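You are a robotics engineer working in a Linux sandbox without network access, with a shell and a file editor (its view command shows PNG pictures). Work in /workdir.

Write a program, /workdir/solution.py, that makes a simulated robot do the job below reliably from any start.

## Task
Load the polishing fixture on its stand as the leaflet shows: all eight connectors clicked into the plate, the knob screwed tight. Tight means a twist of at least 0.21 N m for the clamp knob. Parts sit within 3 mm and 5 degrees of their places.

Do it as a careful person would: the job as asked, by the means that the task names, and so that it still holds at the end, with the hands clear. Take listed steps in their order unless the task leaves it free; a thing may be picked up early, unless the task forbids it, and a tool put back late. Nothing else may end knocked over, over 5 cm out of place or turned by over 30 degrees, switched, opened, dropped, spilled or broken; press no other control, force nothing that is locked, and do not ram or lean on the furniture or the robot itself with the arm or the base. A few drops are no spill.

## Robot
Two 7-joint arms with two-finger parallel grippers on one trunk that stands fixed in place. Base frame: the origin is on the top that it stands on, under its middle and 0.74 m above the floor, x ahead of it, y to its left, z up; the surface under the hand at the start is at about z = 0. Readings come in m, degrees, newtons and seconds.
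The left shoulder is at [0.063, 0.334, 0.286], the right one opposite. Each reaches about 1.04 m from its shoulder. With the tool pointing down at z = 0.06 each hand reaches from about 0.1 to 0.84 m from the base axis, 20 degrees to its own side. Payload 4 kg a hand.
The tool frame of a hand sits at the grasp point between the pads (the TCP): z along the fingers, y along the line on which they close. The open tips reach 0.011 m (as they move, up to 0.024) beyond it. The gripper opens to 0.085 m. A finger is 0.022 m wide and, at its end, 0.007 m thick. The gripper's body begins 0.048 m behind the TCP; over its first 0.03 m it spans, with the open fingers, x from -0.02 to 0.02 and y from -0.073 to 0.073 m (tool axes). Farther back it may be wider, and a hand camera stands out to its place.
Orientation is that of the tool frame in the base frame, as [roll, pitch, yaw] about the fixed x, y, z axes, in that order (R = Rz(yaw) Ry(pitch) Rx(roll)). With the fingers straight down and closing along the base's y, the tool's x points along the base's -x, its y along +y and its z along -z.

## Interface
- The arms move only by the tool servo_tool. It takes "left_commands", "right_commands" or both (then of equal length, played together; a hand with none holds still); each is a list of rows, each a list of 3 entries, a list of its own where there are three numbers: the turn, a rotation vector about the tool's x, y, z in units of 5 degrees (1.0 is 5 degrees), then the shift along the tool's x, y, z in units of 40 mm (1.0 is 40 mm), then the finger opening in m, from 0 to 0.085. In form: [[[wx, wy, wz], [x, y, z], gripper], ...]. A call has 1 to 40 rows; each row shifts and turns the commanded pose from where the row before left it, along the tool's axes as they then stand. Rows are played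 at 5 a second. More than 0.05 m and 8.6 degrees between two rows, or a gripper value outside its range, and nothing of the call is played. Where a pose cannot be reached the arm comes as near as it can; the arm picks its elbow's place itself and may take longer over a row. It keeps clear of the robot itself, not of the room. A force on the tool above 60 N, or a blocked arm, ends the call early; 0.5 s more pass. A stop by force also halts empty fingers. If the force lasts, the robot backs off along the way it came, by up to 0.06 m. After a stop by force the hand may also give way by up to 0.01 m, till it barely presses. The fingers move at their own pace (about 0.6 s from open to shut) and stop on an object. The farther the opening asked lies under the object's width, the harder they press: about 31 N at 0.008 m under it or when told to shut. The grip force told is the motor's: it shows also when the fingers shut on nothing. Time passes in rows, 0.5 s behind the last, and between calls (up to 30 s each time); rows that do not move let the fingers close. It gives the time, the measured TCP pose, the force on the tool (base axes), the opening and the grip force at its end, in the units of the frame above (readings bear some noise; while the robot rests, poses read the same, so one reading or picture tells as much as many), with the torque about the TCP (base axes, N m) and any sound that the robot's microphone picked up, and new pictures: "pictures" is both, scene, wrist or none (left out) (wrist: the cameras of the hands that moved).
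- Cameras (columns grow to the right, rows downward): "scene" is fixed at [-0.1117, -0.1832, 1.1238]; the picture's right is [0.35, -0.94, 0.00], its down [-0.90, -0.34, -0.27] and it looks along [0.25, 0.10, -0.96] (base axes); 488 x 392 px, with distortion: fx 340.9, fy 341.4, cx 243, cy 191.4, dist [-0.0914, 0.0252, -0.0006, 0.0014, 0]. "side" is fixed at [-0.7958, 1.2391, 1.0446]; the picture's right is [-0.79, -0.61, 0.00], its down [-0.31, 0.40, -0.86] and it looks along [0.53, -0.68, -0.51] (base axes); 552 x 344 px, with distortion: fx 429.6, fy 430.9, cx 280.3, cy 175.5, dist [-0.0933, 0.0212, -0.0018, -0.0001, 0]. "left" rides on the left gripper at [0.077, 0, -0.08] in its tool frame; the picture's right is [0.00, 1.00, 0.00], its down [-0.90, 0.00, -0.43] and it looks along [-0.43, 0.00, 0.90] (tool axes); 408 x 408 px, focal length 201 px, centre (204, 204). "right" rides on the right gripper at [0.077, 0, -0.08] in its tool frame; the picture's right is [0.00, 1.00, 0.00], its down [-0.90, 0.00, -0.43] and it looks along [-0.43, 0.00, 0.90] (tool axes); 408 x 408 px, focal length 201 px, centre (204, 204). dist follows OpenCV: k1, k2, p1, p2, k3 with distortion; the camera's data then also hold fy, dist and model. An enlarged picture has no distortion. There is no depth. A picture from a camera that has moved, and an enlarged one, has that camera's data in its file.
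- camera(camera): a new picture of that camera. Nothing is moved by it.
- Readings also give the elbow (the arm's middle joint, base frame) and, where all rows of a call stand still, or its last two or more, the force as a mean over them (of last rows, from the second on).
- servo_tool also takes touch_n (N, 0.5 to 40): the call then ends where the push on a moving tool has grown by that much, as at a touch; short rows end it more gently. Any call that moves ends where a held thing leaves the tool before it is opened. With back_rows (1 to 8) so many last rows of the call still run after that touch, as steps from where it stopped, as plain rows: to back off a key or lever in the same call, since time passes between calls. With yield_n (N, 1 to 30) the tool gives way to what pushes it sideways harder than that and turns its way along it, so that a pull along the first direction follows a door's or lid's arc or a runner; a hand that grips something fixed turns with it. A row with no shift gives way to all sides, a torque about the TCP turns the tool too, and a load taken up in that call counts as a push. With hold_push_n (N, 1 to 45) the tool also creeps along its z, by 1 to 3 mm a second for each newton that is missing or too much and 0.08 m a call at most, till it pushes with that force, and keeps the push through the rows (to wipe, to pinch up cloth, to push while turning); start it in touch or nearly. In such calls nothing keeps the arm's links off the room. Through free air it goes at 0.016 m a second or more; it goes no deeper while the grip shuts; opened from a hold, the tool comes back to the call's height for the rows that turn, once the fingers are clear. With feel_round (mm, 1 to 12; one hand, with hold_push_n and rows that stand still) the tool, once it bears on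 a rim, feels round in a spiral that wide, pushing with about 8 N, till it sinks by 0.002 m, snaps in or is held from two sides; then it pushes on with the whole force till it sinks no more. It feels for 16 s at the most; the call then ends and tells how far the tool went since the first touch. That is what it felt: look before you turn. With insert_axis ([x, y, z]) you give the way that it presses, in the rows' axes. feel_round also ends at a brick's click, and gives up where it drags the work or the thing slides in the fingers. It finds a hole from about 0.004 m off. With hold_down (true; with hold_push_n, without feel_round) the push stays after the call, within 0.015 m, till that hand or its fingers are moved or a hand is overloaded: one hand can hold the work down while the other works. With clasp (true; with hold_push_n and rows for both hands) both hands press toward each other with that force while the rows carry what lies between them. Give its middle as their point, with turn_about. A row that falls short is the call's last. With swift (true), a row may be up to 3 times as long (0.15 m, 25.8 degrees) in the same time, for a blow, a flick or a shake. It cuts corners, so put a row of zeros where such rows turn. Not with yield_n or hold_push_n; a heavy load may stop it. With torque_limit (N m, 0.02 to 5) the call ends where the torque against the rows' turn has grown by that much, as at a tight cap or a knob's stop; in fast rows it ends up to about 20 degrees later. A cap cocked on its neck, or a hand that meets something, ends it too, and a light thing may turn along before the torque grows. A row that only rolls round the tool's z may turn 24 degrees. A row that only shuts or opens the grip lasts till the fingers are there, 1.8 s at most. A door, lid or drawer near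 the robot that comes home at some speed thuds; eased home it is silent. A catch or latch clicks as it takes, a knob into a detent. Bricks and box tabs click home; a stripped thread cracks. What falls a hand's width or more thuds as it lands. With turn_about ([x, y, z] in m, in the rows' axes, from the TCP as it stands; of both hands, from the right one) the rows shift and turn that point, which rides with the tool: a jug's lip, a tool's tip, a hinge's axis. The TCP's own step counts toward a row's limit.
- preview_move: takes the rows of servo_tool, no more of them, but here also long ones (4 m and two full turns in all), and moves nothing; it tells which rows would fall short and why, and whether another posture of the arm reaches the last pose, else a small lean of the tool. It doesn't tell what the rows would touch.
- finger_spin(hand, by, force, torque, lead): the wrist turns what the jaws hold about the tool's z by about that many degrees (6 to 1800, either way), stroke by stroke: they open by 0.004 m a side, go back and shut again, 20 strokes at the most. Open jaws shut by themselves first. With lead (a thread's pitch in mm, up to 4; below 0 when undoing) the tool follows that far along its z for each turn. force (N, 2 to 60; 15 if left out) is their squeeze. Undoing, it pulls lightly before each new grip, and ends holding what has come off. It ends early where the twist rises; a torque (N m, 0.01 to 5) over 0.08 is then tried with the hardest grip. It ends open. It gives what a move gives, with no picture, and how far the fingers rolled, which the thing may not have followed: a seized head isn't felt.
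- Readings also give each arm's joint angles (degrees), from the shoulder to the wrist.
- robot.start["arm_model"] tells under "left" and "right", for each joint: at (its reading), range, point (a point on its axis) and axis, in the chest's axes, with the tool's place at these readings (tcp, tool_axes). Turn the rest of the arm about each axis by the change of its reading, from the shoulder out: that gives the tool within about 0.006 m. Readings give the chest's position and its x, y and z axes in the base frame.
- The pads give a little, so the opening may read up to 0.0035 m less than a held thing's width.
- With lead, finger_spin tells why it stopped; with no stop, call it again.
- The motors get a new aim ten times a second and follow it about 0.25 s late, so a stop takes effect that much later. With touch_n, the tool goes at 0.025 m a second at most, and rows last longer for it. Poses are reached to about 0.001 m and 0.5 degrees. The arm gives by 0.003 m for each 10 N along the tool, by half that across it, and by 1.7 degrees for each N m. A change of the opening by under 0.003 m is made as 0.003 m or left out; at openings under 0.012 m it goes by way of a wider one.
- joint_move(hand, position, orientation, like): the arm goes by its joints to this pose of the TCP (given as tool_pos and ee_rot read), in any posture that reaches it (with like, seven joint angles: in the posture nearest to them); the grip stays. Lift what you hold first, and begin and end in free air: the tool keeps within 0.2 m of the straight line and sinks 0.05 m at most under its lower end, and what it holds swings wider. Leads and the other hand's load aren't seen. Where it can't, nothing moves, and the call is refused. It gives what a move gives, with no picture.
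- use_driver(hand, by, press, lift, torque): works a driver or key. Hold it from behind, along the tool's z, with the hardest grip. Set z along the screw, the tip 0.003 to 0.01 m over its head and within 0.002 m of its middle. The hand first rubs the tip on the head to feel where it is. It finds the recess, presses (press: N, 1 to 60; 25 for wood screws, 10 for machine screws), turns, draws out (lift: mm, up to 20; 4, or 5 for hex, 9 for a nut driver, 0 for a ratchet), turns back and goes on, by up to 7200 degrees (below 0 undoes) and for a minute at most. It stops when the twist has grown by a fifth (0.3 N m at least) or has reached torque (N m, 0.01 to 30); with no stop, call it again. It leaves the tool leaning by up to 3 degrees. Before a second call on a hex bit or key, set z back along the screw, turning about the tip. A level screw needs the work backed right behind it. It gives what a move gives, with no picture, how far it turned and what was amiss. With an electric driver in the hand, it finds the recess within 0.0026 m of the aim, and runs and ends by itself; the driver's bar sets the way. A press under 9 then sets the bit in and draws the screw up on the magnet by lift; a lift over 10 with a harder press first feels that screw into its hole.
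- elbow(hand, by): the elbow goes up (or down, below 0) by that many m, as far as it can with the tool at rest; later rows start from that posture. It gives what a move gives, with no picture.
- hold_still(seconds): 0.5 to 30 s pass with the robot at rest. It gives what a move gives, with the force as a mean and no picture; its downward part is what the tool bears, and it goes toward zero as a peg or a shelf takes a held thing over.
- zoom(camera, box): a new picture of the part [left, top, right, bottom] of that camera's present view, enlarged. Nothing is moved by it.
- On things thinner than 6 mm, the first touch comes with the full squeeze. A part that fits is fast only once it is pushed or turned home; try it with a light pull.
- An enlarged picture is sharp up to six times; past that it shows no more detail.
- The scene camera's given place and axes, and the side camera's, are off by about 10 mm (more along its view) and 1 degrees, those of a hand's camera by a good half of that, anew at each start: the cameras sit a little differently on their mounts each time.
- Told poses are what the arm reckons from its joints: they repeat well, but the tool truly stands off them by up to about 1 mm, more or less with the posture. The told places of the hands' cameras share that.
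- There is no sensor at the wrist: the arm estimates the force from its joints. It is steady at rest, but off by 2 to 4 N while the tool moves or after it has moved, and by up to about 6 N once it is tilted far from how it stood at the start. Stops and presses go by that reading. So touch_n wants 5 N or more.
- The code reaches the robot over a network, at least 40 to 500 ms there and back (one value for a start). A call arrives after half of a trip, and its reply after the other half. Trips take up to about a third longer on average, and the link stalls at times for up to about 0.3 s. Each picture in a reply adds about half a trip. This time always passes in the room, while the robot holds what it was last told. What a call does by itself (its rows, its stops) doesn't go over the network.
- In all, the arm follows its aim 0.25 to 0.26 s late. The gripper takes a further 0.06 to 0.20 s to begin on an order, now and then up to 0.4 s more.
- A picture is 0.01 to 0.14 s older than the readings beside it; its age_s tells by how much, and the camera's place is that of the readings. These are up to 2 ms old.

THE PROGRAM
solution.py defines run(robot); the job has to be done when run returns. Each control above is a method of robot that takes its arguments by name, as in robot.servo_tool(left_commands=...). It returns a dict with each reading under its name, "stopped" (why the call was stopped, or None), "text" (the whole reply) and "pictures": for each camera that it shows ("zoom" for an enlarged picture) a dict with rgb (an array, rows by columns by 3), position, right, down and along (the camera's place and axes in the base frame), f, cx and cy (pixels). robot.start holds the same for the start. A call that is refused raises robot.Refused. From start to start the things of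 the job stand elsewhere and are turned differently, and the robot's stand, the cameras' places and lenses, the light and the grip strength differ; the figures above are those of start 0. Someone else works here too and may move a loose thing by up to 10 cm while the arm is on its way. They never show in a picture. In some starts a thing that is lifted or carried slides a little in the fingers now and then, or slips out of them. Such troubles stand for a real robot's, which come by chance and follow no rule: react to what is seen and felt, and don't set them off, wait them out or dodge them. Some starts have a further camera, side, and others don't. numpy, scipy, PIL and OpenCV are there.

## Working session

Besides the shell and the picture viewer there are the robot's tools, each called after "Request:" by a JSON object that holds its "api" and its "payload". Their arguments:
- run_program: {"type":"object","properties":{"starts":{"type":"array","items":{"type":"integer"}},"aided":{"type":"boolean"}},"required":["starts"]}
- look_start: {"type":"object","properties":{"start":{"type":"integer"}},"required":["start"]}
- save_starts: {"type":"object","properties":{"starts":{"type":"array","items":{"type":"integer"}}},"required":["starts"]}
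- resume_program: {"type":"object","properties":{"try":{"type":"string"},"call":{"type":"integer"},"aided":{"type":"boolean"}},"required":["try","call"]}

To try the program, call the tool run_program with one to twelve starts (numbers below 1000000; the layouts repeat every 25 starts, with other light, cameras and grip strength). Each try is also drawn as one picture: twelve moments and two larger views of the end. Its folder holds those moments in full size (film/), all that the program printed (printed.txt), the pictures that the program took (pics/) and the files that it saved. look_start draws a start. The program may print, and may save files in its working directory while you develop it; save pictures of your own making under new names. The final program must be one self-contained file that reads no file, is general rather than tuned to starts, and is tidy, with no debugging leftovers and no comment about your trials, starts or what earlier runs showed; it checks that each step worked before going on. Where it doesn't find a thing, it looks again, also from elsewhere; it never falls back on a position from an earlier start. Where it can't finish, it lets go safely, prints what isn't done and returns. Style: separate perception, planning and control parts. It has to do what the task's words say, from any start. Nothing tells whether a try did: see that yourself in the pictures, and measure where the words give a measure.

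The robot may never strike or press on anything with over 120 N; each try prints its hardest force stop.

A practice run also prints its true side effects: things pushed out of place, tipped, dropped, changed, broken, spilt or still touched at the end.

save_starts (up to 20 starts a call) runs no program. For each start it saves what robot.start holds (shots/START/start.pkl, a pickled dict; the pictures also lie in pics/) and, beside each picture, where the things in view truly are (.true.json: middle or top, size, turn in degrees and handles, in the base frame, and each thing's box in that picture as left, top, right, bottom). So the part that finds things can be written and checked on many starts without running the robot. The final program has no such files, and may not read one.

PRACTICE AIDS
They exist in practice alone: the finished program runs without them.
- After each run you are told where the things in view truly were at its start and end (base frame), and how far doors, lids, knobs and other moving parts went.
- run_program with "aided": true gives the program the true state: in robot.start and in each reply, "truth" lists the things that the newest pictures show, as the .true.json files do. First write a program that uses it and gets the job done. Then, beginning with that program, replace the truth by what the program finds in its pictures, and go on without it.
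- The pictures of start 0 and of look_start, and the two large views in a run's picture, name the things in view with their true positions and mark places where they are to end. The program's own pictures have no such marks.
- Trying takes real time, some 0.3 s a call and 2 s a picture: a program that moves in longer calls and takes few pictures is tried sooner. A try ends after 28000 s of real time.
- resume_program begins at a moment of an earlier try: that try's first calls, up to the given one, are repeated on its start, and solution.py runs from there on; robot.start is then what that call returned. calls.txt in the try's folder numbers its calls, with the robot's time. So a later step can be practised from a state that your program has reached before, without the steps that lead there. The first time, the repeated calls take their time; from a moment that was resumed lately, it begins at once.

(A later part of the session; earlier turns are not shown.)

```bash
cd /workdir && sed -n 1,420p src/i_job.py
```

```text
# ======================================================================================================
# The job
# ======================================================================================================

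STACK = {PLATE: 0.030, GUIDE: 0.058, LARGE_RING: 0.0865, SMALL_RING: 0.1005, KNOB: 0.1145}
BENCH_MIDDLE = (0.25, -0.05)
SEARCH_SPOTS = np.array([(x, y, 0) for x in (0.3, 0.05, 0.52) for y in (-0.1, 0.15, -0.35, 0.4, -0.58)])
STRAY = 0.13
SURE, SURE_ASKEW = 0.5, 0.65


class Lookout:
    """Keeps the world up to date by taking views."""

    def __init__(self, robot, world, pilot):
        self.world, self.pilot, self.arms = world, pilot, pilot.planner.arms
        self.scene, self.glimpses = Camera(robot, "scene"), []

    def is_free(self, pose, seeker):
        """Whether nothing else that is known lies at this place."""
        others = [thing for thing in self.world.things if thing is not seeker and thing.carrier is None]
        return not any(thing.kind.covers(apply(inverse(thing.pose), pose[:3, 3])) for thing in others)

    def can_rest(self, pose):
        """Whether a loose connector can rest like this: raised over some thing, or on the mat beside all things."""
        axis = apply(pose, np.outer((4, 27, 48), UP) * MM)
        raised = [point[2] > 7 * MM for point in axis if not self.is_free(frame(point), None)]
        return all(raised) if raised else axis[:, 2].min() < 8 * MM

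    def search(self, camera, table, thing):
        """The pose at which an enlarged view confirms the thing on this map, or None."""
        for guess in table.guesses(thing.kind, 4, 0.5):
            if self.is_free(guess, thing):
                fit = fit_on_table(camera.look(apply(guess, thing.kind.hull(15))), thing.kind, guess, any_yaw=True)
                if fit.score > SURE and fit.seen > 0.5:
                    return fit.pose if thing.place is None else turned_like(fit.pose, thing.pose, thing.kind.period)
        return None

    def search_askew(self, camera, thing):
        """The pose of a round part that rests on something near where it was lost, or None."""
        kind, near = thing.kind, upright(*thing.pose[:2, 3], 0, yaw_of(thing.pose))
        view = camera.look(apply(near, ring_points(STRAY + kind.radius, 0.02)))
        guess = fit_askew(view, kind, shifted(near, STACK[kind] * UP), STRAY).pose
        fit = fit_askew(camera.look(apply(guess, kind.hull(15))), kind, guess, 8 * MM)
        return fit.pose if fit.score > SURE_ASKEW and fit.seen > 0.7 else None

    def without_known_blue(self, view):
        for connector in self.world.all(CONNECTOR):
            view.hide(apply(connector.pose, CONNECTOR.hull(3)))
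        view.hide(apply(self.world.one(LEAFLET).pose, LEAFLET.outline.points))
        return view

    def search_connector(self, camera, thing):
        """The pose of a connector near where it was lost, or None. It takes this view and one from elsewhere."""
        spot = bluest_spot(self.without_known_blue(camera.look()), thing.pose, 1.5 * STRAY)
        view = self.without_known_blue(camera.look(spot + ring_points(0.06, 0)))
        others = [other for other in self.glimpses[-3:] if np.linalg.norm(view.eye - other.eye) > 0.04]
        self.glimpses.append(view)
        fits = [fit_silhouette([view, other], spot, self.can_rest) for other in others]
        fit = max(fits, key=lambda fit: fit.score, default=None)
        if fit is None or fit.score < max(SURE, 0.72 * fit.seen):
            return None
        return fit.pose if lean_of(fit.pose) > FALLEN_LEAN else turned_like(fit.pose, thing.pose, 90)

    def scan(self, camera, centre, reach):
        """Look for the lost things by their footprints on the mat."""
        table = TableMap(camera.look(), centre, reach)
        for thing in [thing for thing in self.world.lost if thing.kind is not CONNECTOR]:
            pose = self.search(camera, table, thing)
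            if pose is not None:
                self.world.find(thing, pose)

    def scan_closely(self, camera, centre):
        """Look for the things that were lost near this point: in their places after all, or astray."""
        seen_before = [thing for thing in self.world.lost if thing.place is not None]
        for thing in [thing for thing in seen_before if apart(thing.pose, frame(centre)) < 0.3]:
            search = self.search_connector if thing.kind is CONNECTOR else self.search_askew
            if thing.carrier and self.is_there(camera, thing):
                self.world.find(thing, thing.pose, thing.carrier)
            elif thing.kind is not HOLDER and (pose := search(camera, thing)) is not None:
                self.world.find(thing, pose)

    def learn_bench(self):
        """Register the scene camera on the things found so far; then it shows leaflet, mat and partition."""
        if not self.world.things:
            return
        self.scene.mount = self.scene.told
        drift, score = find_drift(self.scene.look(), [(thing.kind, thing.pose) for thing in self.world.things])
        if score < 0.4:
            return
        self.scene.mount = drift @ self.scene.told
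        self.scan(self.scene, BENCH_MIDDLE, 0.7)
        view, stand = self.scene.look(), self.world.one(STAND)
        leaflet = max((fit_leaflet([view], guess, 20) for guess in guess_leaflet(view)), key=lambda fit: fit.score)
        if stand and leaflet.score > SURE_ASKEW:
            self.world.things.append(Thing(LEAFLET, leaflet.pose))
            self.world.mat = mat_corners(view)
            self.world.partition = find_partition(self.world.mat, bench_frame(stand.pose, leaflet.pose), leaflet.pose)

    def survey(self):
        """Find everything on the bench. Fingers that don't stand out against their background are turned to another."""
        self.world.lost += [Thing(kind, None) for kind in (STAND, HOLDER, HOLDER, *STACK)]
        for arm in self.arms:
            for _ in range(4):
                if arm.camera.calibrate():
                    break
                arm.move(arm.aim @ upright(0, 0, 0, -20 * np.sign(arm.joints[6])))
            self.scan(arm.camera, BENCH_MIDDLE, 0.6)
        self.learn_bench()
        self.seek()
        for holder in self.world.all(HOLDER):
            self.world.things += [Thing(CONNECTOR, frame((spot + 8 * UP) * MM), holder) for spot in SLOT_SPOTS]

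    def look_from_above(self):
        for arm in self.arms:
            self.pilot.rest(arm)
        if self.world.partition is None:
            self.learn_bench()
        else:
            self.scan(self.scene, BENCH_MIDDLE, 0.7)

    def look_down_on(self, spot):
        viewpoint = self.pilot.planner.viewpoint(spot, self.pilot.busy)
        if viewpoint:
            arm, joints = viewpoint
            self.pilot.travel(arm, joints)
            self.scan(arm.camera, spot, 0.3)
            self.scan_closely(arm.camera, spot)
            if self.world.partition is None:
                self.learn_bench()

    def seek(self):
        """Look for what is lost: around where it was, then with the scene camera, then from one place after another."""
        self.glimpses.clear()
        last = [thing.pose[:3, 3] * (1, 1, 0) for thing in self.world.lost if thing.place is not None]
        close = [spot + offset for spot in last for offset in ((0, 0, 0), *ring_points(0.08, 0, 3))]
        looks = [*[partial(self.look_down_on, spot) for spot in close], self.look_from_above,
                 *[partial(self.look_down_on, spot) for spot in SEARCH_SPOTS]]
        for look in looks:
            if not self.world.missing():
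                return
            try:
                look()
            except Setback as setback:
                print(f"While looking around, {setback}.")
        if self.world.missing():
            raise Failure(f"the {self.world.missing().name} isn't found")

    def track(self, view, thing):
        """Correct the place of a thing that should be where it was; tells whether it is, or None if it is hidden."""
        height = 0 if thing.carrier is None else STACK[thing.kind]
        pose = thing.pose if thing.kind is CONNECTOR else upright(*thing.pose[:2, 3], height, yaw_of(thing.pose))
        fit = fit_on_table(view, thing.kind, pose)
        if fit.seen < 0.12 and not view.shows(view.project(apply(pose, thing.kind.hull()))).all():
            return None
        if thing.carrier is None and thing.kind.is_round and fit.score < SURE_ASKEW:
            askew = fit_askew(view, thing.kind, thing.pose, 6 * MM)
            fit = askew if askew.score > max(SURE_ASKEW, fit.score + 0.2) else fit
        if fit.score > SURE - 0.05:
            thing.put(fit.pose, thing.carrier)
        return fit.score > SURE - 0.05

    def is_there(self, camera, thing):
        """Whether an enlarged view shows the thing in its place; None if it is hidden."""
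        view = camera.look(apply(thing.pose, thing.kind.hull(10)))
        if thing.kind is not CONNECTOR:
            return self.track(view, thing)
        return (thing.carrier or self.track(view, thing)) and shows_connector(view, thing.pose)

    def miss(self, thing):
        self.world.lose(thing)
        raise Setback(f"the {thing.kind.name} isn't seen in its place")

    def check_around(self, arm, centre):
        """Follow the loose things near the hand that somebody has moved; tells whether there were any."""
        view, moved = arm.camera.look(), False
        for thing in self.world.on(None):
            if thing.kind not in (STAND, LEAFLET, CONNECTOR) and apart(thing.pose, centre) < 0.25:
                in_sight = np.mean(view.shows(view.project(apply(thing.pose, thing.kind.hull())))) > 0.5
                if in_sight and fit_on_table(view, thing.kind, thing.pose).score < 0.4:
                    pose = self.search(arm.camera, TableMap(view, thing.pose[:2, 3], STRAY + thing.kind.radius), thing)
                    if pose is not None:
                        moved |= apart(pose, thing.pose) > 8 * MM
                        thing.put(pose)
        return moved

    def check_part(self, arm, part):
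        """Measure a part that is about to be taken; a connector in a holder is measured by that."""
        thing = part.carrier or part
        view = arm.camera.look(apply(thing.pose, thing.kind.hull(10)))
        if not self.track(view, thing) and not is_fallen(part):
            self.miss(thing)
        if part.kind is CONNECTOR and shows_connector(view, part.pose) is False:
            self.miss(part)

    def check_hold(self, arm, part, seat, leeway):
        """Measure the held part in the fingers, and what it is to be set on; tells whether the part has slid."""
        anchor = seat.carrier
        points = [apply(part.pose, part.kind.hull(12)), *([apply(anchor.pose, anchor.kind.hull(5))] if anchor else [])]
        view = arm.camera.look(np.vstack(points))
        fit = fit_held(view, part.kind, part.pose, leeway)
        slid = has_slid(part.pose, fit.pose) and (part.kind is not CONNECTOR or leeway is ANY_SLIDE)
        if fit.score > 0.35:
            part.put(fit.pose, arm)
        view.hide(apply(part.pose, part.kind.hull(2)))
        if anchor and self.track(view, anchor) is False and part.kind is CONNECTOR:
            raise Setback(f"the {anchor.kind.name} isn't seen in its place")
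        return slid


ENTRIES = {PLATE: 0.010, CONNECTOR: 0.010, GUIDE: 0.067, LARGE_RING: 0.0385, SMALL_RING: 0.0245, KNOB: 0.0105}
CLEAR_HEIGHT, SEATED, ON_RIM = 0.17, 2.5 * MM, 8 * MM
TOUCH, WIGGLES = 9, (2, -2, 4, -4, 0)
PUSH_FORCES, PUSH_LEANS = range(13, 50, 4), (0.14, 0.22, 0.08)
KNOB_LEAD, KNOB_TURNS, KNOB_TORQUE = 1.25, 6, 0.38


def tool_over(part, seat, height):
    """The tool's pose that holds the part this high over the seat, turned the nearest way that fits."""
    return shifted(turned_like(seat.pose, part.pose, part.kind.period), height * UP) @ inverse(part.place)


class Handler:
    """Takes parts and sets them down."""

    def __init__(self, world, pilot, lookout):
        self.world, self.pilot, self.lookout = world, pilot, lookout
        self.held, self.grasp, self.height_in_doubt = None, None, False

    def descend(self, arm, stance, way):
        """Follow the way down but for its last pose, once the arm is known to reach that."""
        if not arm.can_reach(*way):
            arm.shunned.append(stance.joints)
            raise Setback(f"the {arm.side} arm can't come down in this posture")
        arm.move(*way[:-1])

    def pick(self, arm, stance):
        part, grasp = stance.target, stance.grasp.pose
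        self.pilot.travel(arm, stance.joints)
        if self.lookout.check_around(arm, part.pose):
            raise Setback("something was moved")
        self.lookout.check_part(arm, part)
        near = max(0.07 - part.pose[2, 3], (part.kind.size[2] + 8) * MM) - GRIPS[part.kind].tips * MM
        arm.opening = stance.grasp.opening
        above = shifted(part.pose @ grasp, rise_over(part.pose) * UP)
        self.descend(arm, stance, [above, shifted(part.pose @ grasp, near * UP), part.pose @ grasp])
        try:
            self.lookout.check_part(arm, part)
            goal = part.pose @ grasp
            arm.move(shifted(goal, near * UP), goal, step=0.005, touch_n=TOUCH)
            if arm.pose[2, 3] > goal[2, 3] + 2.5 * MM:
                raise Setback(f"the fingers met something beside the {part.kind.name}")
            self.close_on(arm, part, stance.grasp)
        finally:
            arm.rise_to(above[2, 3])

    def close_on(self, arm, part, grasp):
        """A fallen connector is taken just above what it lies on, and the fingers' gap tells which way round it is."""
        fallen = is_fallen(part)
        if fallen:
            arm.sink(7 * MM, TOUCH, 2 * MM)
            arm.rise_to(arm.pose[2, 3] + MM + finger_reach(grasp.width) - finger_reach(grasp.opening))
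        arm.set_fingers(0.0)
        if abs(arm.gap - grasp.width) > 4 * MM:
            arm.set_fingers(grasp.opening)
            raise Setback(f"the fingers didn't close on the {part.kind.name}")
        self.height_in_doubt = part.carrier is None and part.pose[2, 3] > 2 * MM
        part.put(part.pose, arm)
        part.place[1, 3] -= apply(part.place, part.kind.size[2] * MM / 2 * UP)[1]
        if fallen and (arm.gap > 8.4 * MM) != (abs(part.place[1, 0]) > 0.7):
            part.place = part.place @ upright(0, 0, 0, 90)
        self.held, self.grasp = part, grasp

    def let_go(self, arm):
        """Open the fingers; gives the part that was in them."""
        part, self.held = self.held, None
        part.put(part.pose)
        arm.set_fingers(self.grasp.opening)
        return part

    def check_grip(self, arm):
        if self.held and arm.gap < 2 * MM:
            part = self.let_go(arm)
            self.world.lose(part)
            arm.rise_to(CLEAR_HEIGHT)
            raise Setback(f"the {part.kind.name} slipped out")

    def check_hold(self, arm, seat, leeway):
        """A connector is easily mixed up with others behind it, so its slide is confirmed from higher up."""
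        self.check_grip(arm)
        part, held_at, start = self.held, self.held.place, arm.aim
        slid = self.lookout.check_hold(arm, part, seat, leeway)
        if slid and part.kind is CONNECTOR:
            part.place = held_at
            arm.move(shifted(start, 0.04 * UP))
            slid = self.lookout.check_hold(arm, part, seat, leeway)
            arm.move(start)
        if slid:
            self.height_in_doubt = True
            raise Setback(f"the {part.kind.name} has slid in the fingers")

    def place(self, arm, stance):
        part, seat = self.held, stance.target
        self.check_grip(arm)
        self.pilot.travel(arm, stance.joints)
        self.check_hold(arm, seat, ANY_SLIDE)
        if seat.carrier is None:
            seat.put(turned_like(seat.pose, part.pose, 0))
        entry = ENTRIES[part.kind] if seat.carrier else 0.0
        above = tool_over(part, seat, rise_over(seat.pose))
        self.descend(arm, stance, [above, tool_over(part, seat, entry + 14 * MM), tool_over(part, seat, 0)])
        try:
            self.check_hold(arm, seat, STEADY)
            if part.kind is CONNECTOR and seat.carrier and self.height_in_doubt:
                self.gauge(arm, seat)
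            goal = tool_over(part, seat, 0)
            arm.move(tool_over(part, seat, entry + 7 * MM), step=0.005)
            if seat.carrier is None:
                self.sink(arm, shifted(goal, -10 * MM * UP), TOUCH)
            elif part.kind is CONNECTOR:
                self.click_in(arm, seat, goal)
            elif part.kind is KNOB:
                self.screw_on(arm, goal)
            else:
                self.lower(arm, goal)
            self.let_go(arm).put(seat.pose, seat.carrier)
        except Failure:
            self.let_go(arm)
            raise
        finally:
            arm.rise_to(above[2, 3])
        if self.lookout.is_there(arm.camera, part) is False:
            self.lookout.miss(part)

    def sink(self, arm, goal, force, step=4 * MM):
        """Go straight down until the force is felt or the goal is passed; gives the height left."""
        arm.sink(arm.aim[2, 3] - goal[2, 3] + 5 * MM, force, step)
        self.check_grip(arm)
        return arm.pose[2, 3] - goal[2, 3]

    def gauge(self, arm, seat):
        """Touch the connector on the rim of its socket, to learn how low it hangs in the fingers."""
        part, hover, rim = self.held, arm.aim, seat.pose[2, 3] + ENTRIES[CONNECTOR]
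        arm.move(shifted(tool_over(part, seat, 22 * MM), 4 * MM * hover[:3, 1]), step=0.005)
        self.sink(arm, tool_over(part, seat, 5 * MM), TOUCH - 2)
        if not arm.stopped:
            raise Setback("the connector doesn't touch its socket")
        part.put(at_height(arm.camera.pose[:3, 3], part.pose, rim), arm)
        arm.rise_to(tool_over(part, seat, 22 * MM)[2, 3])
        self.lookout.check_hold(arm, part, seat, AT_KNOWN_HEIGHT)
        self.height_in_doubt = False

    def lower(self, arm, goal):
        """A part that stalls on its way down is tried turned a little to either side, and then felt in."""
        part, left = self.held, self.sink(arm, goal, TOUCH)
        for twist in WIGGLES:
            if left > SEATED and part.kind.period:
                turned = goal @ part.place @ upright(0, 0, 0, twist) @ inverse(part.place)
                arm.rise_to(arm.pose[2, 3] + 3 * MM)
                arm.move(shifted(turned, (left + 3 * MM) * UP))
                left = self.sink(arm, goal, TOUCH)
        if left > SEATED:
            arm.feel_in(TOUCH)
            if self.sink(arm, goal, TOUCH + 3) > SEATED:
                raise Setback(f"the {part.kind.name} doesn't go down")

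    def find_socket(self, arm, goal):
        """Feeling round carries the tool on past the socket and cocks the connector, so it comes halfway back."""
        arm.feel_in(TOUCH)
        if "snap" in arm.heard:
            return
        if arm.pose[2, 3] - goal[2, 3] > ON_RIM:
            self.height_in_doubt = True
            raise Setback("the connector doesn't find its socket")
        arm.move(shifted(arm.aim, (goal - arm.aim)[:3, 3] * (0.5, 0.5, 0)))

    def click_in(self, arm, seat, goal):
        """Only the click tells that a connector is home. The push leans inwards, so that the plate doesn't tip."""
        arm.heard = ""
        if self.sink(arm, goal, TOUCH - 1, 2.5 * MM) > ON_RIM and "snap" not in arm.heard:
            self.find_socket(arm, goal)
        if "snap" in arm.heard:
            return arm.rise_to(arm.pose[2, 3])
        inward, touching = unit((seat.carrier.pose - seat.pose)[:3, 3] * (1, 1, 0)), arm.aim
        for lean in PUSH_LEANS:
            self.push_home(arm, lean * inward - UP)
            if "snap" in arm.heard:
                return
            arm.set_fingers(self.grasp.opening)
            arm.move(touching)
            arm.set_fingers(0.0)
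            self.check_grip(arm)
        raise Failure("a connector doesn't click")

    def push_home(self, arm, way):
        """Push harder and harder until the click is heard, or the fingers stray or slide; then ease off."""
        touching, start = arm.aim, arm.pose
        for force in PUSH_FORCES:
            arm.press(touching, force * way)
            astray = apart(arm.pose, start) > 2.2 * MM or start[2, 3] - arm.pose[2, 3] > 7 * MM
            if "snap" in arm.heard or arm.stopped or astray:
                break
        arm.move(shifted(touching, (arm.pose[2, 3] - start[2, 3]) * UP), step=0.004)

    def screw_on(self, arm, goal):
        """The knob is tight once the twist rises to the torque at the thread's end; if it jams early, it is undone."""
        if self.sink(arm, goal, 6) > (KNOB_TURNS * KNOB_LEAD + 2) * MM:
            arm.feel_in(TOUCH)
        turned = 0
        for _ in range(8):
            turned += arm.spin(1800, force=15, torque=KNOB_TORQUE, lead=KNOB_LEAD)
            if "rose to the torque" in (arm.stopped or ""):
                if turned > 360 * KNOB_TURNS / 2:
                    return
                arm.spin(-turned - 180, force=30, lead=-KNOB_LEAD)
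                turned = 0
        raise Failure("the clamp knob doesn't come tight")
```

```bash
cd /workdir && sed -n 420,560p src/i_job.py
```

```text
    def put_down(self, arm):
        """Set the held part down on the nearest free spot, whichever way up it is."""
        arm.rise_to(CLEAR_HEIGHT)
        for spot in self.pilot.planner.free_spots(self.held.kind, self.held.pose)[:1]:
            arm.move(shifted(arm.aim, (spot.pose - self.held.pose)[:3, 3] * (1, 1, 0)), touch_n=TOUCH)
        arm.sink(arm.aim[2, 3], TOUCH, 4 * MM)
        self.let_go(arm)
        arm.rise_to(CLEAR_HEIGHT)


STEP_NAMES = ("the plate on its stand", "the far four connectors", "the near four connectors", "the boot guide",
              "the large ring weight", "the small ring weight", "the clamp knob")


@dataclass
class Step:
    """A step of the leaflet: its parts, and the seats that they go into."""
    parts: list
    seats: list

    def open_ends(self):
        """The parts and the seats that are still to be joined."""
        pairs = [(part, seat) for part in self.parts for seat in self.seats
                 if part.carrier is seat.carrier and apart(part.pose, seat.pose) < 10 * MM]
        joined = [one for pair in pairs for one in pair]
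        return [part for part in self.parts if part not in joined], [seat for seat in self.seats if seat not in joined]


def leaflet_steps(world):
    """The steps that STEP_NAMES lists. A seated plate has the axes of the stand."""
    stand, plate, guide = world.one(STAND), world.one(PLATE), world.one(GUIDE)
    bench = inverse(bench_frame(stand.pose, world.one(LEAFLET).pose))
    far, near = sorted(world.all(HOLDER), key=lambda holder: -(bench @ holder.pose)[1, 3])

    def sockets(side):
        spots = [spot for spot in (SOCKET_SPOTS + 3 * UP) * MM if side * apply(bench @ stand.pose, spot)[1] > 0]
        return [Thing(CONNECTOR, frame(spot), plate) for spot in spots]

    def stacking(kind, carrier):
        return Step([world.one(kind)], [Thing(kind, frame((STACK[kind] - STACK.get(carrier.kind, 0)) * UP), carrier)])

    return [stacking(PLATE, stand), Step(world.on(far), sockets(1)), Step(world.on(near), sockets(-1)),
            stacking(GUIDE, plate), *[stacking(kind, guide) for kind in (LARGE_RING, SMALL_RING, KNOB)]]


MOST_TRIES = 20


class Job:
    def __init__(self, robot):
        self.world, self.arms = World(), [Arm(robot, side) for side in ("left", "right")]
        self.planner = Planner(self.world, self.arms)
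        self.pilot = Pilot(self.planner)
        self.lookout = Lookout(robot, self.world, self.pilot)
        self.handler = Handler(self.world, self.pilot, self.lookout)
        self.steps_done = 0

    def bring_held(self, seats):
        """Bring the held part into one of the seats, or else to a free spot."""
        arm, part = self.pilot.busy, self.handler.held
        self.handler.check_grip(arm)
        stance = self.planner.onward(arm, part, self.handler.grasp, seats)
        if not stance:
            self.pilot.forget()
            raise Setback(f"there is no place for the {part.kind.name}")
        self.handler.place(arm, stance)

    def bring_one(self, parts, seats):
        """Bring one of the parts into one of the seats, or to a free spot on its way there."""
        transfer = self.planner.next_transfer(parts, seats, self.pilot.busy)
        if not transfer:
            self.pilot.forget()
            raise Setback(f"no grasp brings the {parts[0].kind.name} on")
        try:
            self.handler.pick(transfer.arm, transfer.pick)
        except Setback:
            transfer.arm.shunned.append(transfer.pick.joints)
            raise
        self.handler.place(transfer.arm, transfer.place)

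    def work_through(self, step):
        tries = 0
        while (ends := step.open_ends())[1]:
            try:
                self.bring_held(ends[1]) if self.handler.held else self.bring_one(*ends)
            except Setback as setback:
                print(f"Setback: {setback}.")
            self.lookout.seek()
            tries += 1
            if len(step.open_ends()[1]) < len(ends[1]):
                tries = 0
                self.pilot.forget()
            elif tries > MOST_TRIES:
                raise Failure("too many setbacks in a row")

    def work(self):
        self.lookout.survey()
        for step in leaflet_steps(self.world):
            self.work_through(step)
            self.steps_done += 1

    def stand_down(self):
        """Set down what is still held, and take the hands out of the way."""
        self.pilot.forget()
        for tries_left in reversed(range(5)):
            try:
                if self.handler.held:
                    self.bring_held([]) if tries_left > 1 else self.handler.put_down(self.pilot.busy)
                for arm in self.arms:
                    self.pilot.rest(arm)
                return
            except Setback as setback:
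                print(f"While standing down, {setback}.")


def run(robot):
    job = Job(robot)
    try:
        job.work()
    except Exception as failure:
        print(f"Stopped ({type(failure).__name__}): {failure}.")
    job.stand_down()
    left = STEP_NAMES[job.steps_done:]
    print(f"Not done: {', '.join(left)}." if left else "The fixture is loaded and the knob is tight.")
```

```bash
cd /workdir && cat src/f_arm.py src/h_control.py
```

```text
# ======================================================================================================
# Planning
# ======================================================================================================

TWISTS = np.array([0, -20, 20, -45, 45, -70, 70, -100, 100])
JOINT_SPEED = 20.0
JOINT_STIFFNESS, DRIVE_STIFFNESS = 970.0, 3100.0
FAR = 0.03


class Kinematics:
    """An arm's joints, built from the model that the robot tells; it stands straight up with all joints at zero."""

    def __init__(self, model, chest):
        self.limits = np.array(model["range"], float)
        self.axes, self.points = unit(np.array(model["axis"], float)), apply(chest, model["point"])
        self.home = chest @ frame(model["tcp"], Rotation.from_matrix(np.transpose(model["tool_axes"])).as_matrix())
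        self.axes = self.axes @ chest[:3, :3].T
        (self.home,), (self.points,), (self.axes,) = self.forward(-np.array([model["at"]]))
        self.shoulder = self.points[1]
        self.upper, self.fore = np.diff(self.points[[1, 3, 5], 2])
        self.hand = np.linalg.norm(self.home[:3, 3] - self.points[5])

    def forward(self, joints, count=7):
        """The tool's poses and the joints' points and axes, with the first count joints turned."""
        turn, shift = np.tile(np.eye(3), (len(joints), 1, 1)), np.zeros((len(joints), 3))
        points, axes = np.zeros((2, len(joints), 7, 3))
        for k in range(7):
            points[:, k], axes[:, k] = turn @ self.points[k] + shift, turn @ self.axes[k]
            if k < count:
                turn = turn @ rotations(self.axes[k], joints[:, k])
                shift = points[:, k] - turn @ self.points[k]
        tools = np.tile(np.eye(4), (len(joints), 1, 1))
        tools[:, :3, :3], tools[:, :3, 3] = turn @ self.home[:3, :3], turn @ self.home[:3, 3] + shift
        return tools, points, axes

    def solve(self, tools, twists):
        """The joint angles that reach the tools' poses with the third joint at twists; nan where there are none."""
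        wrists = tools[:, :3, 3] - self.hand * tools[:, :3, 2]
        x, y, z = (wrists - self.shoulder).T
        sign = np.sign(self.axes[:, 2])
        stretch = (x * x + y * y + z * z - self.upper ** 2 - self.fore ** 2) / (2 * self.upper * self.fore)
        bend = np.arccos(np.clip(stretch, -1, 0.995))
        swing = np.radians(twists) * sign[2]
        ahead, aside = self.fore * np.sin(bend) * (np.cos(swing), np.sin(swing))
        level = np.sqrt(np.maximum(x * x + y * y - aside ** 2, 1e-6))
        joints = np.zeros((len(tools), 7))
        joints[:, :4] = np.degrees([sign[0] * (np.arctan2(y, x) - np.arctan2(aside, level)),
                                    np.arctan2(level, z) - np.arctan2(ahead, self.upper + self.fore * np.cos(bend)),
                                    np.radians(twists), bend]).T
        for _ in range(3):
            _, points, axes = self.forward(joints, 4)
            slopes = np.cross(axes[:, [0, 1, 3]], points[:, 5:6] - points[:, [0, 1, 3]])
            step = np.linalg.solve(slopes @ slopes.transpose(0, 2, 1) + 1e-6 * np.eye(3),
                                   slopes @ (wrists - points[:, 5])[..., None])
            joints[:, [0, 1, 3]] += np.clip(np.degrees(step[..., 0]), -15, 15)
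        straight, points, _ = self.forward(joints, 4)
        rest = self.home[:3, :3] @ straight[:, :3, :3].transpose(0, 2, 1) @ tools[:, :3, :3] @ self.home[:3, :3].T
        joints[:, 4:] = np.degrees([sign[4] * np.arctan2(rest[:, 1, 2], rest[:, 0, 2]),
                                    np.arccos(np.clip(rest[:, 2, 2], -1, 1)),
                                    sign[6] * np.arctan2(rest[:, 2, 1], -rest[:, 2, 0])]).T
        joints[np.linalg.norm(wrists - points[:, 5], axis=1) > MM] = np.nan
        return joints

    def postures(self, tools):
        """For each pose, the joint angles of each twist with the wrist bent either way."""
        joints = self.solve(np.repeat(tools, len(TWISTS), axis=0), np.tile(TWISTS, len(tools)))
        joints = joints.reshape(len(tools), -1, 7)
        flipped = joints * (1, 1, 1, 1, 1, -1, 1) + (0, 0, 0, 0, 180, 0, 180)
        return (np.concatenate([joints, flipped], axis=1) + 180) % 360 - 180

    def compliance(self, joints):
        """The matrix that takes a force of the tool to how far the arm gives: joints and drive act as springs."""
        (tool,), (points,), (axes,) = self.forward(joints[None])
        levers = np.cross(axes[:4], tool[:3, 3] - points[:4])
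        return levers.T @ levers / JOINT_STIFFNESS + np.eye(3) / DRIVE_STIFFNESS

    def strain(self, joints):
        """What a posture costs for being near a joint's end or a straight wrist or elbow; inf if it is too near."""
        room = np.minimum(joints - self.limits[:, 0], self.limits[:, 1] - joints) / (6, 6, 6, 2.5, 6, 4, 8)
        room = np.concatenate([room, np.abs(joints[..., [3, 5]]) / (18, 11)], axis=-1)
        cost = 6 * np.sum(np.clip(1.5 - room / 2, 0, 1) ** 2, axis=-1) + np.abs(joints[..., 2]) / 45
        return np.where(np.all(room > 1, axis=-1), cost, np.inf)


def balls(points, radius):
    """Obstacles are balls: rows of x, y, z and radius. These are given in millimetres."""
    points = np.reshape(points, (-1, 3))
    return np.column_stack([points, np.broadcast_to(radius, len(points))]) * MM


def rod_balls(start, end, radius):
    count = int(np.linalg.norm(np.subtract(end, start)) / (0.7 * np.min(radius))) + 2
    return balls(np.linspace(start, end, count), radius)


def sheet_balls(corner, one, other, radius):
    """A parallelogram from its corner along two sides."""
    steps = [np.linspace(0, 1, int(np.linalg.norm(side) / (1.4 * radius)) + 2) for side in (one, other)]
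    return balls(np.add(corner, np.array(list(itertools.product(*steps))) @ np.array([one, other])), radius)


def disc_balls(radius, height, size):
    rings = np.linspace(0, radius - 0.75 * size, int(radius / size / 1.3) + 1)
    return balls([ring * heading(angle) + height * UP for ring in rings
                  for angle in np.linspace(0, 360, int(5 * ring / size) + 1, endpoint=False)], size)


def moved_balls(pose, group):
    return np.column_stack([apply(pose, group[:, :3]), group[:, 3]])


def leaflet_balls():
    side, back = np.array([205.0, 0, 0]), np.array([0, 90.0, 0])
    foot, top = np.add(LEAFLET_FOOT, (0, 6, -3)), np.add(LEAFLET_TOP, (0, 4, -5))
    cheeks = [rod_balls(sign * side + foot + share * (top - foot), sign * side + back + share * (top - back), 13)[::2]
              for sign in (-1, 1) for share in np.linspace(0, 0.9, 12)]
    return np.vstack([sheet_balls(foot - side, 2 * side, top - foot, 13),
                      sheet_balls(back - 0.9 * side, 1.8 * side, top - back - 20 * UP, 28), *cheeks])


BODIES = {
    STAND: np.vstack([sheet_balls((-73, -48, -2), (146, 0, 0), (0, 96, 0), 12), disc_balls(39, 23, 10),
                      balls([(-26, 0, 35), (26, 0, 35)], 6)]),
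    HOLDER: np.vstack([sheet_balls((-79, -16, 0), (158, 0, 0), (0, 32, 0), 9), balls(SLOT_SPOTS + 8 * UP, 11)]),
    PLATE: np.vstack([disc_balls(65, 5, 8), balls((0, 0, 18), 14), rod_balls((0, 0, 30), (0, 0, 78), 6.5),
                      rod_balls((0, 0, 84), (0, 0, 91), 4.7)]),
    GUIDE: np.vstack([disc_balls(62, -1, 7), balls([(0, 0, 10), (0, 0, 14)], 16)]),
    LARGE_RING: disc_balls(28, 6, 9),
    SMALL_RING: disc_balls(21, 6, 9),
    KNOB: balls((0, 0, 5), 17),
    CONNECTOR: np.vstack([rod_balls((0, 0, 4), (0, 0, 21), 5.8), rod_balls((0, 0, 27), (0, 0, 40), 4),
                          rod_balls((0, 0, 44), (0, 0, 53), 2.8)]),
    LEAFLET: leaflet_balls(),
}
PARTITION = sheet_balls((-900, 25, 0), (1800, 0, 0), (0, 0, 320), 45)
MAST = np.vstack([disc_balls(52, 25, 25), sheet_balls((-95, -10, 80), (130, 0, 0), (0, 20, 0), 28),
                  rod_balls((-10, 0, 100), (-160, 0, 710), 26), rod_balls((-160, 0, 710), (-140, 0, 850), 30),
                  balls((-130, 0, 880), 90)])
HAND_BODY = np.array([box((-40, 40), (-40, 40), (-130, -78)), box((0, 70), (-22, 22), (-120, -86)),
                      box((55, 108), (-24, 24), (-118, -70)), box((0, 86), (-56, 56), (-175, -128)),
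                      box((-55, 0), (-30, 30), (-122, -80))])
LINK_RADII = np.array([0.055, 0.052, 0.048])
SELF_MARGIN = 6 * MM
APPROACH_SHARES = (0, 0.06, 0.14, 0.26, 0.45, 0.7, 1)


def link_ends(tools, points):
    """The ends of upper arm, forearm and wrist."""
    return np.concatenate([points[:, [1, 3, 5]], (tools[:, :3, 3] - 0.135 * tools[:, :3, 2])[:, None]], axis=1)


def hand_room(tools, gap, obstacles):
    """For each pose, the distance from the hand to the nearest obstacle, up to FAR. Each pose may have its own."""
    boxes = np.vstack([finger_boxes(gap), HAND_BODY])
    local = (obstacles[..., :3] - tools[:, None, :3, 3]) @ tools[:, :3, :3]
    radii = np.broadcast_to(obstacles[..., 3], local.shape[:2])
    outside = np.maximum(boxes[:, 0].min(axis=0) - local, local - boxes[:, 1].max(axis=0)).max(axis=-1)
    near = np.nonzero(outside < radii + FAR)
    points, least = local[near].astype(np.float32), np.inf
    for low, high in boxes.astype(np.float32):
        least = np.minimum(least, np.sum(np.square(points - np.clip(points, low, high)), axis=-1))
    room = np.full(len(tools), FAR)
    np.minimum.at(room, near[0], np.sqrt(least) - radii[near])
    return room


def hand_height(tools, gap):
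    """For each pose, the height of the hand's lowest corner."""
    boxes = np.vstack([finger_boxes(gap), HAND_BODY])
    middles, halves = boxes.mean(axis=1).T, (boxes[:, 1] - boxes[:, 0]).T / 2
    return tools[:, 2, 3] + np.min(tools[:, 2, :3] @ middles - np.abs(tools[:, 2, :3]) @ halves, axis=1)


def rod_room(starts, ends, obstacles):
    """For each rod, the distance from its axis to the nearest obstacle."""
    lengths = np.linalg.norm(ends - starts, axis=1, keepdims=True)
    ways, centres = (ends - starts) / lengths, obstacles[:, :3]
    along = ways @ centres.T - np.sum(ways * starts, axis=1, keepdims=True)
    square = np.sum(centres ** 2, axis=1) - 2 * starts @ centres.T + np.sum(starts ** 2, axis=1, keepdims=True)
    nearest = np.clip(along, 0, lengths)
    return np.min(np.sqrt(np.abs(square - 2 * along * nearest + nearest ** 2)) - obstacles[:, 3], axis=1, initial=1.0)


def load_room(poses, kind, obstacles, floor):
    """For each pose of a carried part, its distance to the nearest obstacle or the floor, up to FAR."""
    local = (obstacles[:, :3] - poses[:, None, :3, 3]) @ poses[:, :3, :3]
    half = kind.size[2] * MM / 2
    aside = np.maximum(np.hypot(local[..., 0], local[..., 1]) - kind.radius, 0)
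    room = np.hypot(aside, np.maximum(np.abs(local[..., 2] - half) - half, 0)) - obstacles[:, 3]
    lowest = poses[:, 2, 3] + np.minimum(2 * half * poses[:, 2, 2], 0) - kind.radius * np.hypot(*poses[:, 2, :2].T)
    return np.minimum(room.min(axis=1, initial=FAR), lowest - floor)


def column_balls(kinematics):
    return rod_balls(kinematics.points[0] * (1, 1, 0) / MM, kinematics.shoulder / MM, 52)


def box_balls(low, high, cell=28 * MM):
    counts = np.ceil((high - low) / cell)
    size = (high - low) / counts
    centres = low + size * (np.array(list(np.ndindex(*counts.astype(int)))) + 0.5)
    return balls(centres / MM, np.linalg.norm(size) / 2 / MM)


def arm_balls(kinematics, joints, gap):
    """An arm as an obstacle to the other one, with the margin that the robot itself keeps between them."""
    tools, points, _ = kinematics.forward(np.array([joints]))
    ends = link_ends(tools, points)[0] / MM
    hand = np.vstack([box_balls(*corners) for corners in (*finger_boxes(gap), *HAND_BODY)])
    links = [rod_balls(start, end, radius / MM + 4) for start, end, radius in zip(ends, ends[1:], LINK_RADII)]
    return np.vstack([column_balls(kinematics), moved_balls(tools[0], hand), *links]) + (0, 0, 0, SELF_MARGIN)


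class Space:
    """The room that one arm has among obstacles."""

    def __init__(self, kinematics, obstacles, floor=0.0):
        self.kinematics, self.floor = kinematics, floor
        self.others = obstacles[obstacles[:, 2] + obstacles[:, 3] > 0.1]
        self.obstacles = np.vstack([obstacles, column_balls(kinematics)])

    def links_room(self, joints, gap):
        """The room of the links, among the obstacles and to the arm's own hand."""
        tools, points, _ = self.kinematics.forward(joints)
        ends = link_ends(tools, points)
        tall = np.vstack([self.others, column_balls(self.kinematics)])
        rooms = [rod_room(ends[:, k], ends[:, k + 1], tall if k else self.others) - LINK_RADII[k] for k in range(3)]
        upper_arm = np.linspace(ends[:, 0], ends[:, 1], 7, axis=1)
        upper_arm = np.concatenate([upper_arm, np.full((len(joints), 7, 1), LINK_RADII[0])], axis=2)
        return np.min([*rooms, hand_room(tools, gap, upper_arm), ends[..., 2].min(axis=1) - 0.06], axis=0)

    def room(self, joints, gap, load=None):
        """The room of the whole arm; load is the kind of a carried part and its pose in the tool frame."""
        tools = self.kinematics.forward(joints)[0]
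        low, high = tools[:, :3, 3].min(axis=0) - 0.3, tools[:, :3, 3].max(axis=0) + 0.3
        near = self.obstacles[np.all((self.obstacles[:, :3] > low) & (self.obstacles[:, :3] < high), axis=1)]
        rooms = [self.links_room(joints, gap), hand_room(tools, gap, near), hand_height(tools, gap) - self.floor]
        if load:
            rooms.append(load_room(tools @ load[1], load[0], near, self.floor))
        return np.min(rooms, axis=0)

    def approaches(self, tools, backs, gap, slack=0.0):
        """Postures from which the hand can come straight to the tools' poses, starting these shifts back.

        Gives their costs, inf where it can't, and the joint angles at the start: one row of them for each pose.
        """
        def drawn_back(share):
            poses = tools.copy()
            poses[:, :3, 3] += share * backs
            return poses

        levels = np.array([self.kinematics.postures(drawn_back(share)) for share in (0, 0.5, 1)])
        cost = self.kinematics.strain(levels).max(axis=0)
        cost[~(np.abs(np.diff(levels, axis=0)).max(axis=(0, 3)) < 40)] = np.inf
        heights = hand_height(tools, gap)
        cost[heights < self.floor - MM] = np.inf
        for index in np.flatnonzero(np.isfinite(cost).any(axis=1)):
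            near = np.linalg.norm(self.obstacles[:, :2] - tools[index, :2, 3], axis=1) - self.obstacles[:, 3] < 0.25
            near &= self.obstacles[:, 2] + self.obstacles[:, 3] > heights[index]
            column = np.array([shifted(tools[index], share * backs[index]) for share in APPROACH_SHARES])
            cost[index] += crowding(hand_room(column, gap, self.obstacles[near]).min(), 1.5 * MM - slack, 8 * MM)
        open_ones = np.nonzero(np.isfinite(cost))
        for level in levels[[0, 2]]:
            for chunk in np.array_split(np.arange(len(open_ones[0])), len(open_ones[0]) // 500 + 1):
                where = open_ones[0][chunk], open_ones[1][chunk]
                cost[where] += crowding(self.links_room(level[where], gap), 8 * MM, FAR) / 2
        return cost, np.nan_to_num(levels[2])


def crowding(room, least, ample):
    """What it costs to have only this much room."""
    return np.where(room < least, np.inf, 12 * np.clip((ample - room) / (ample - least), 0, 1) ** 2)


def travel_time(starts, ends):
    return np.abs(ends - starts).max(axis=-1) / JOINT_SPEED


# ======================================================================================================
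# Control
# ======================================================================================================

class Setback(Exception):
    """Something didn't work out; the step may be tried again."""


class Failure(Exception):
    """The job can't go on."""


class Camera:
    """The scene camera, or the camera of an arm. Its mount is its pose in the base frame or in the tool's."""

    def __init__(self, robot, name, arm=None):
        self.robot, self.name, self.arm = robot, name, arm
        self.told = told_pose(robot.start["pictures"][name])
        self.mount = inverse(arm.pose) @ self.told if arm else self.told
        self.lens = View(robot.start["pictures"][name], self.told)

    @property
    def pose(self):
        return self.arm.pose @ self.mount if self.arm else self.mount

    def view(self, picture):
        return View(picture, self.pose, *((self.arm.pose, self.arm.gap) if self.arm else ()))

    def enlarge(self, low, high):
        reply = self.robot.zoom(camera=self.name, box=[int(edge) for edge in (*low, *high)])
        return self.view(reply["pictures"]["zoom"])

    def look(self, points=None):
        """A new view: the whole picture, or the part of it that shows these points."""
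        if points is None:
            return self.view(self.robot.camera(camera=self.name)["pictures"][self.name])
        self.lens.pose, size = self.pose, self.lens.size
        pixels = np.clip(self.lens.project(points), 0, size)
        half = np.clip(np.max(np.ptp(pixels, axis=0) / size), 1 / 6, 1) * size / 2
        centre = np.clip((pixels.min(axis=0) + pixels.max(axis=0)) / 2, half, size - half)
        return self.enlarge(centre - half, centre + half)

    def calibrate(self):
        """Find the camera's true place on the hand from the open fingers; tells whether they were made out."""
        tips = [box_corners(*box((-16, 16), (side * 34, side * 64), (-34, 20))) for side in (-1, 1)]
        mount, score = find_mount([self.look(apply(self.arm.pose, tip)) for tip in tips])
        if score > 0.8:
            self.mount = mount
        return score > 0.8


ROW_TURN, ROW_SHIFT, MOST_ROWS = 5, 0.04, 40


class Arm:
    """One arm: its last readings, the sounds heard so far, the pose that it aims at, and the moves that it can make.

    Rows count from the aim, not from the measured pose, which strays a little and gives under a load.
    """

    def __init__(self, robot, side):
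        self.robot, self.side = robot, side
        chest = frame(robot.start["chest position"], np.transpose(robot.start["chest axes"]))
        self.kinematics = Kinematics(robot.start["arm_model"][side], chest)
        self.shunned, self.opening, self.heard = [], WIDEST, ""
        self.note(robot.start)
        self.camera = Camera(robot, side, self)

    def note(self, reply, aim=None):
        turn = Rotation.from_euler("xyz", reply[f"{self.side}_ee_rot"], degrees=True).as_matrix()
        self.pose = frame(reply[f"{self.side}_tool_pos"], turn)
        self.joints, self.gap = np.array(reply[f"{self.side}_joint angles"], float), reply[f"{self.side}_finger_gap"]
        self.stopped = reply.get("stopped")
        self.heard += "".join(line for line in reply.get("text", "").splitlines() if line.startswith("heard"))
        give = (3 + 0.6 * np.linalg.norm(reply[f"{self.side}_force"])) * MM
        followed = aim is not None and not self.stopped and np.linalg.norm(aim[:3, 3] - self.pose[:3, 3]) < give
        self.aim = aim if followed else self.pose

    def rows(self, targets, step):
        """The rows that lead straight through the targets, each with the pose at which it ends."""
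        rows, start = [], self.aim
        for target in targets:
            turn, shift = turn_vector(start[:3, :3].T @ target[:3, :3]), target[:3, 3] - start[:3, 3]
            count = int(max(np.linalg.norm(shift) / step, np.linalg.norm(turn) / 6)) + 1
            poses = [frame(start[:3, 3] + shift * share, start[:3, :3] @ turning(turn * share))
                     for share in np.linspace(0, 1, count + 1)]
            for before, after in zip(poses, poses[1:]):
                motion = np.round([turn / ROW_TURN / count, shift @ before[:3, :3] / ROW_SHIFT / count], 6)
                rows.append(([*motion.tolist(), float(self.opening)], after))
            start = target
        return rows

    def play(self, rows, **options):
        for first in range(0, len(rows), MOST_ROWS):
            commands, ends = zip(*rows[first:first + MOST_ROWS])
            try:
                reply = self.robot.servo_tool(**{f"{self.side}_commands": list(commands)}, pictures="none", **options)
            except self.robot.Refused as refusal:
                raise Setback(f"a move was refused: {refusal}") from refusal
            self.note(reply, ends[-1])
            if self.stopped:
                break

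    def move(self, *targets, step=0.02, **options):
        self.play(self.rows(targets, step), **options)

    def sink(self, depth, force, step):
        """Go straight down until this force is felt."""
        start = self.aim
        self.move(shifted(start, -depth * UP), step=step, touch_n=force)
        if self.stopped and apart(start, self.pose) < 2 * MM:
            self.aim = shifted(start, (self.pose[2, 3] - start[2, 3]) * UP)

    def rise_to(self, height):
        if self.aim[2, 3] < height:
            self.move(shifted(self.aim, (height - self.aim[2, 3]) * UP))

    def press(self, touching, force):
        """Press with this force on what the tool just touches at that pose."""
        self.move(shifted(touching, self.kinematics.compliance(self.joints) @ force), step=0.002)

    def set_fingers(self, opening):
        self.opening = opening
        self.move(self.aim, self.aim)

    def feel_in(self, force):
        """Feel round for the hole under the held part."""
        self.move(self.aim, self.aim, hold_push_n=force, feel_round=3, insert_axis=(-self.pose[2, :3]).tolist())
        self.aim = self.pose

    def can_reach(self, *targets):
        commands = [row for row, _ in self.rows(targets, 0.03)[:MOST_ROWS]]
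        return "fall short" not in self.robot.preview_move(**{f"{self.side}_commands": commands})["text"]

    def jump(self, joints):
        """Go straight to these joint angles."""
        pose = self.kinematics.forward(joints[None])[0][0]
        orientation = Rotation.from_matrix(pose[:3, :3]).as_euler("xyz", degrees=True)
        try:
            reply = self.robot.joint_move(hand=self.side, position=pose[:3, 3].tolist(),
                                          orientation=orientation.tolist(), like=joints.tolist())
        except self.robot.Refused as refusal:
            raise Setback(f"a joint move was refused: {refusal}") from refusal
        self.note(reply, pose)
        self.aim = shifted(self.aim, (self.pose[:3, 3] - self.aim[:3, 3]) / 2)
        if self.stopped or np.abs(self.joints - joints).max() > 25:
            raise Setback(f"the {self.side} arm didn't arrive: {self.stopped}")

    def spin(self, by, **options):
        """Turn what is between the fingers, which end open; gives how far they rolled."""
        reply = self.robot.finger_spin(hand=self.side, by=by, **options)
        self.note(reply)
        self.opening = self.gap
        return reply["fingers rolled"]


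class Pilot:
    """Moves one arm at a time across the bench, while the other rests out of its way."""

    def __init__(self, planner):
        self.planner, self.busy = planner, None

    def follow(self, arm, goal):
        try:
            stops = self.planner.path(arm, goal)
            if not stops:
                raise Setback(f"the {arm.side} arm has no free path")
            for joints in stops:
                arm.jump(joints)
        except Setback:
            arm.shunned.append(goal)
            raise

    def forget(self):
        """Give the shunned postures another chance."""
        for arm in self.planner.arms:
            arm.shunned.clear()

    def rest(self, arm):
        if np.abs(arm.joints - REST).max() > 15:
            self.follow(arm, REST)

    def travel(self, arm, goal):
        self.rest(self.planner.other(arm))
        self.busy = arm
        if np.abs(arm.joints - goal).max() > 3:
            self.follow(arm, goal)
```

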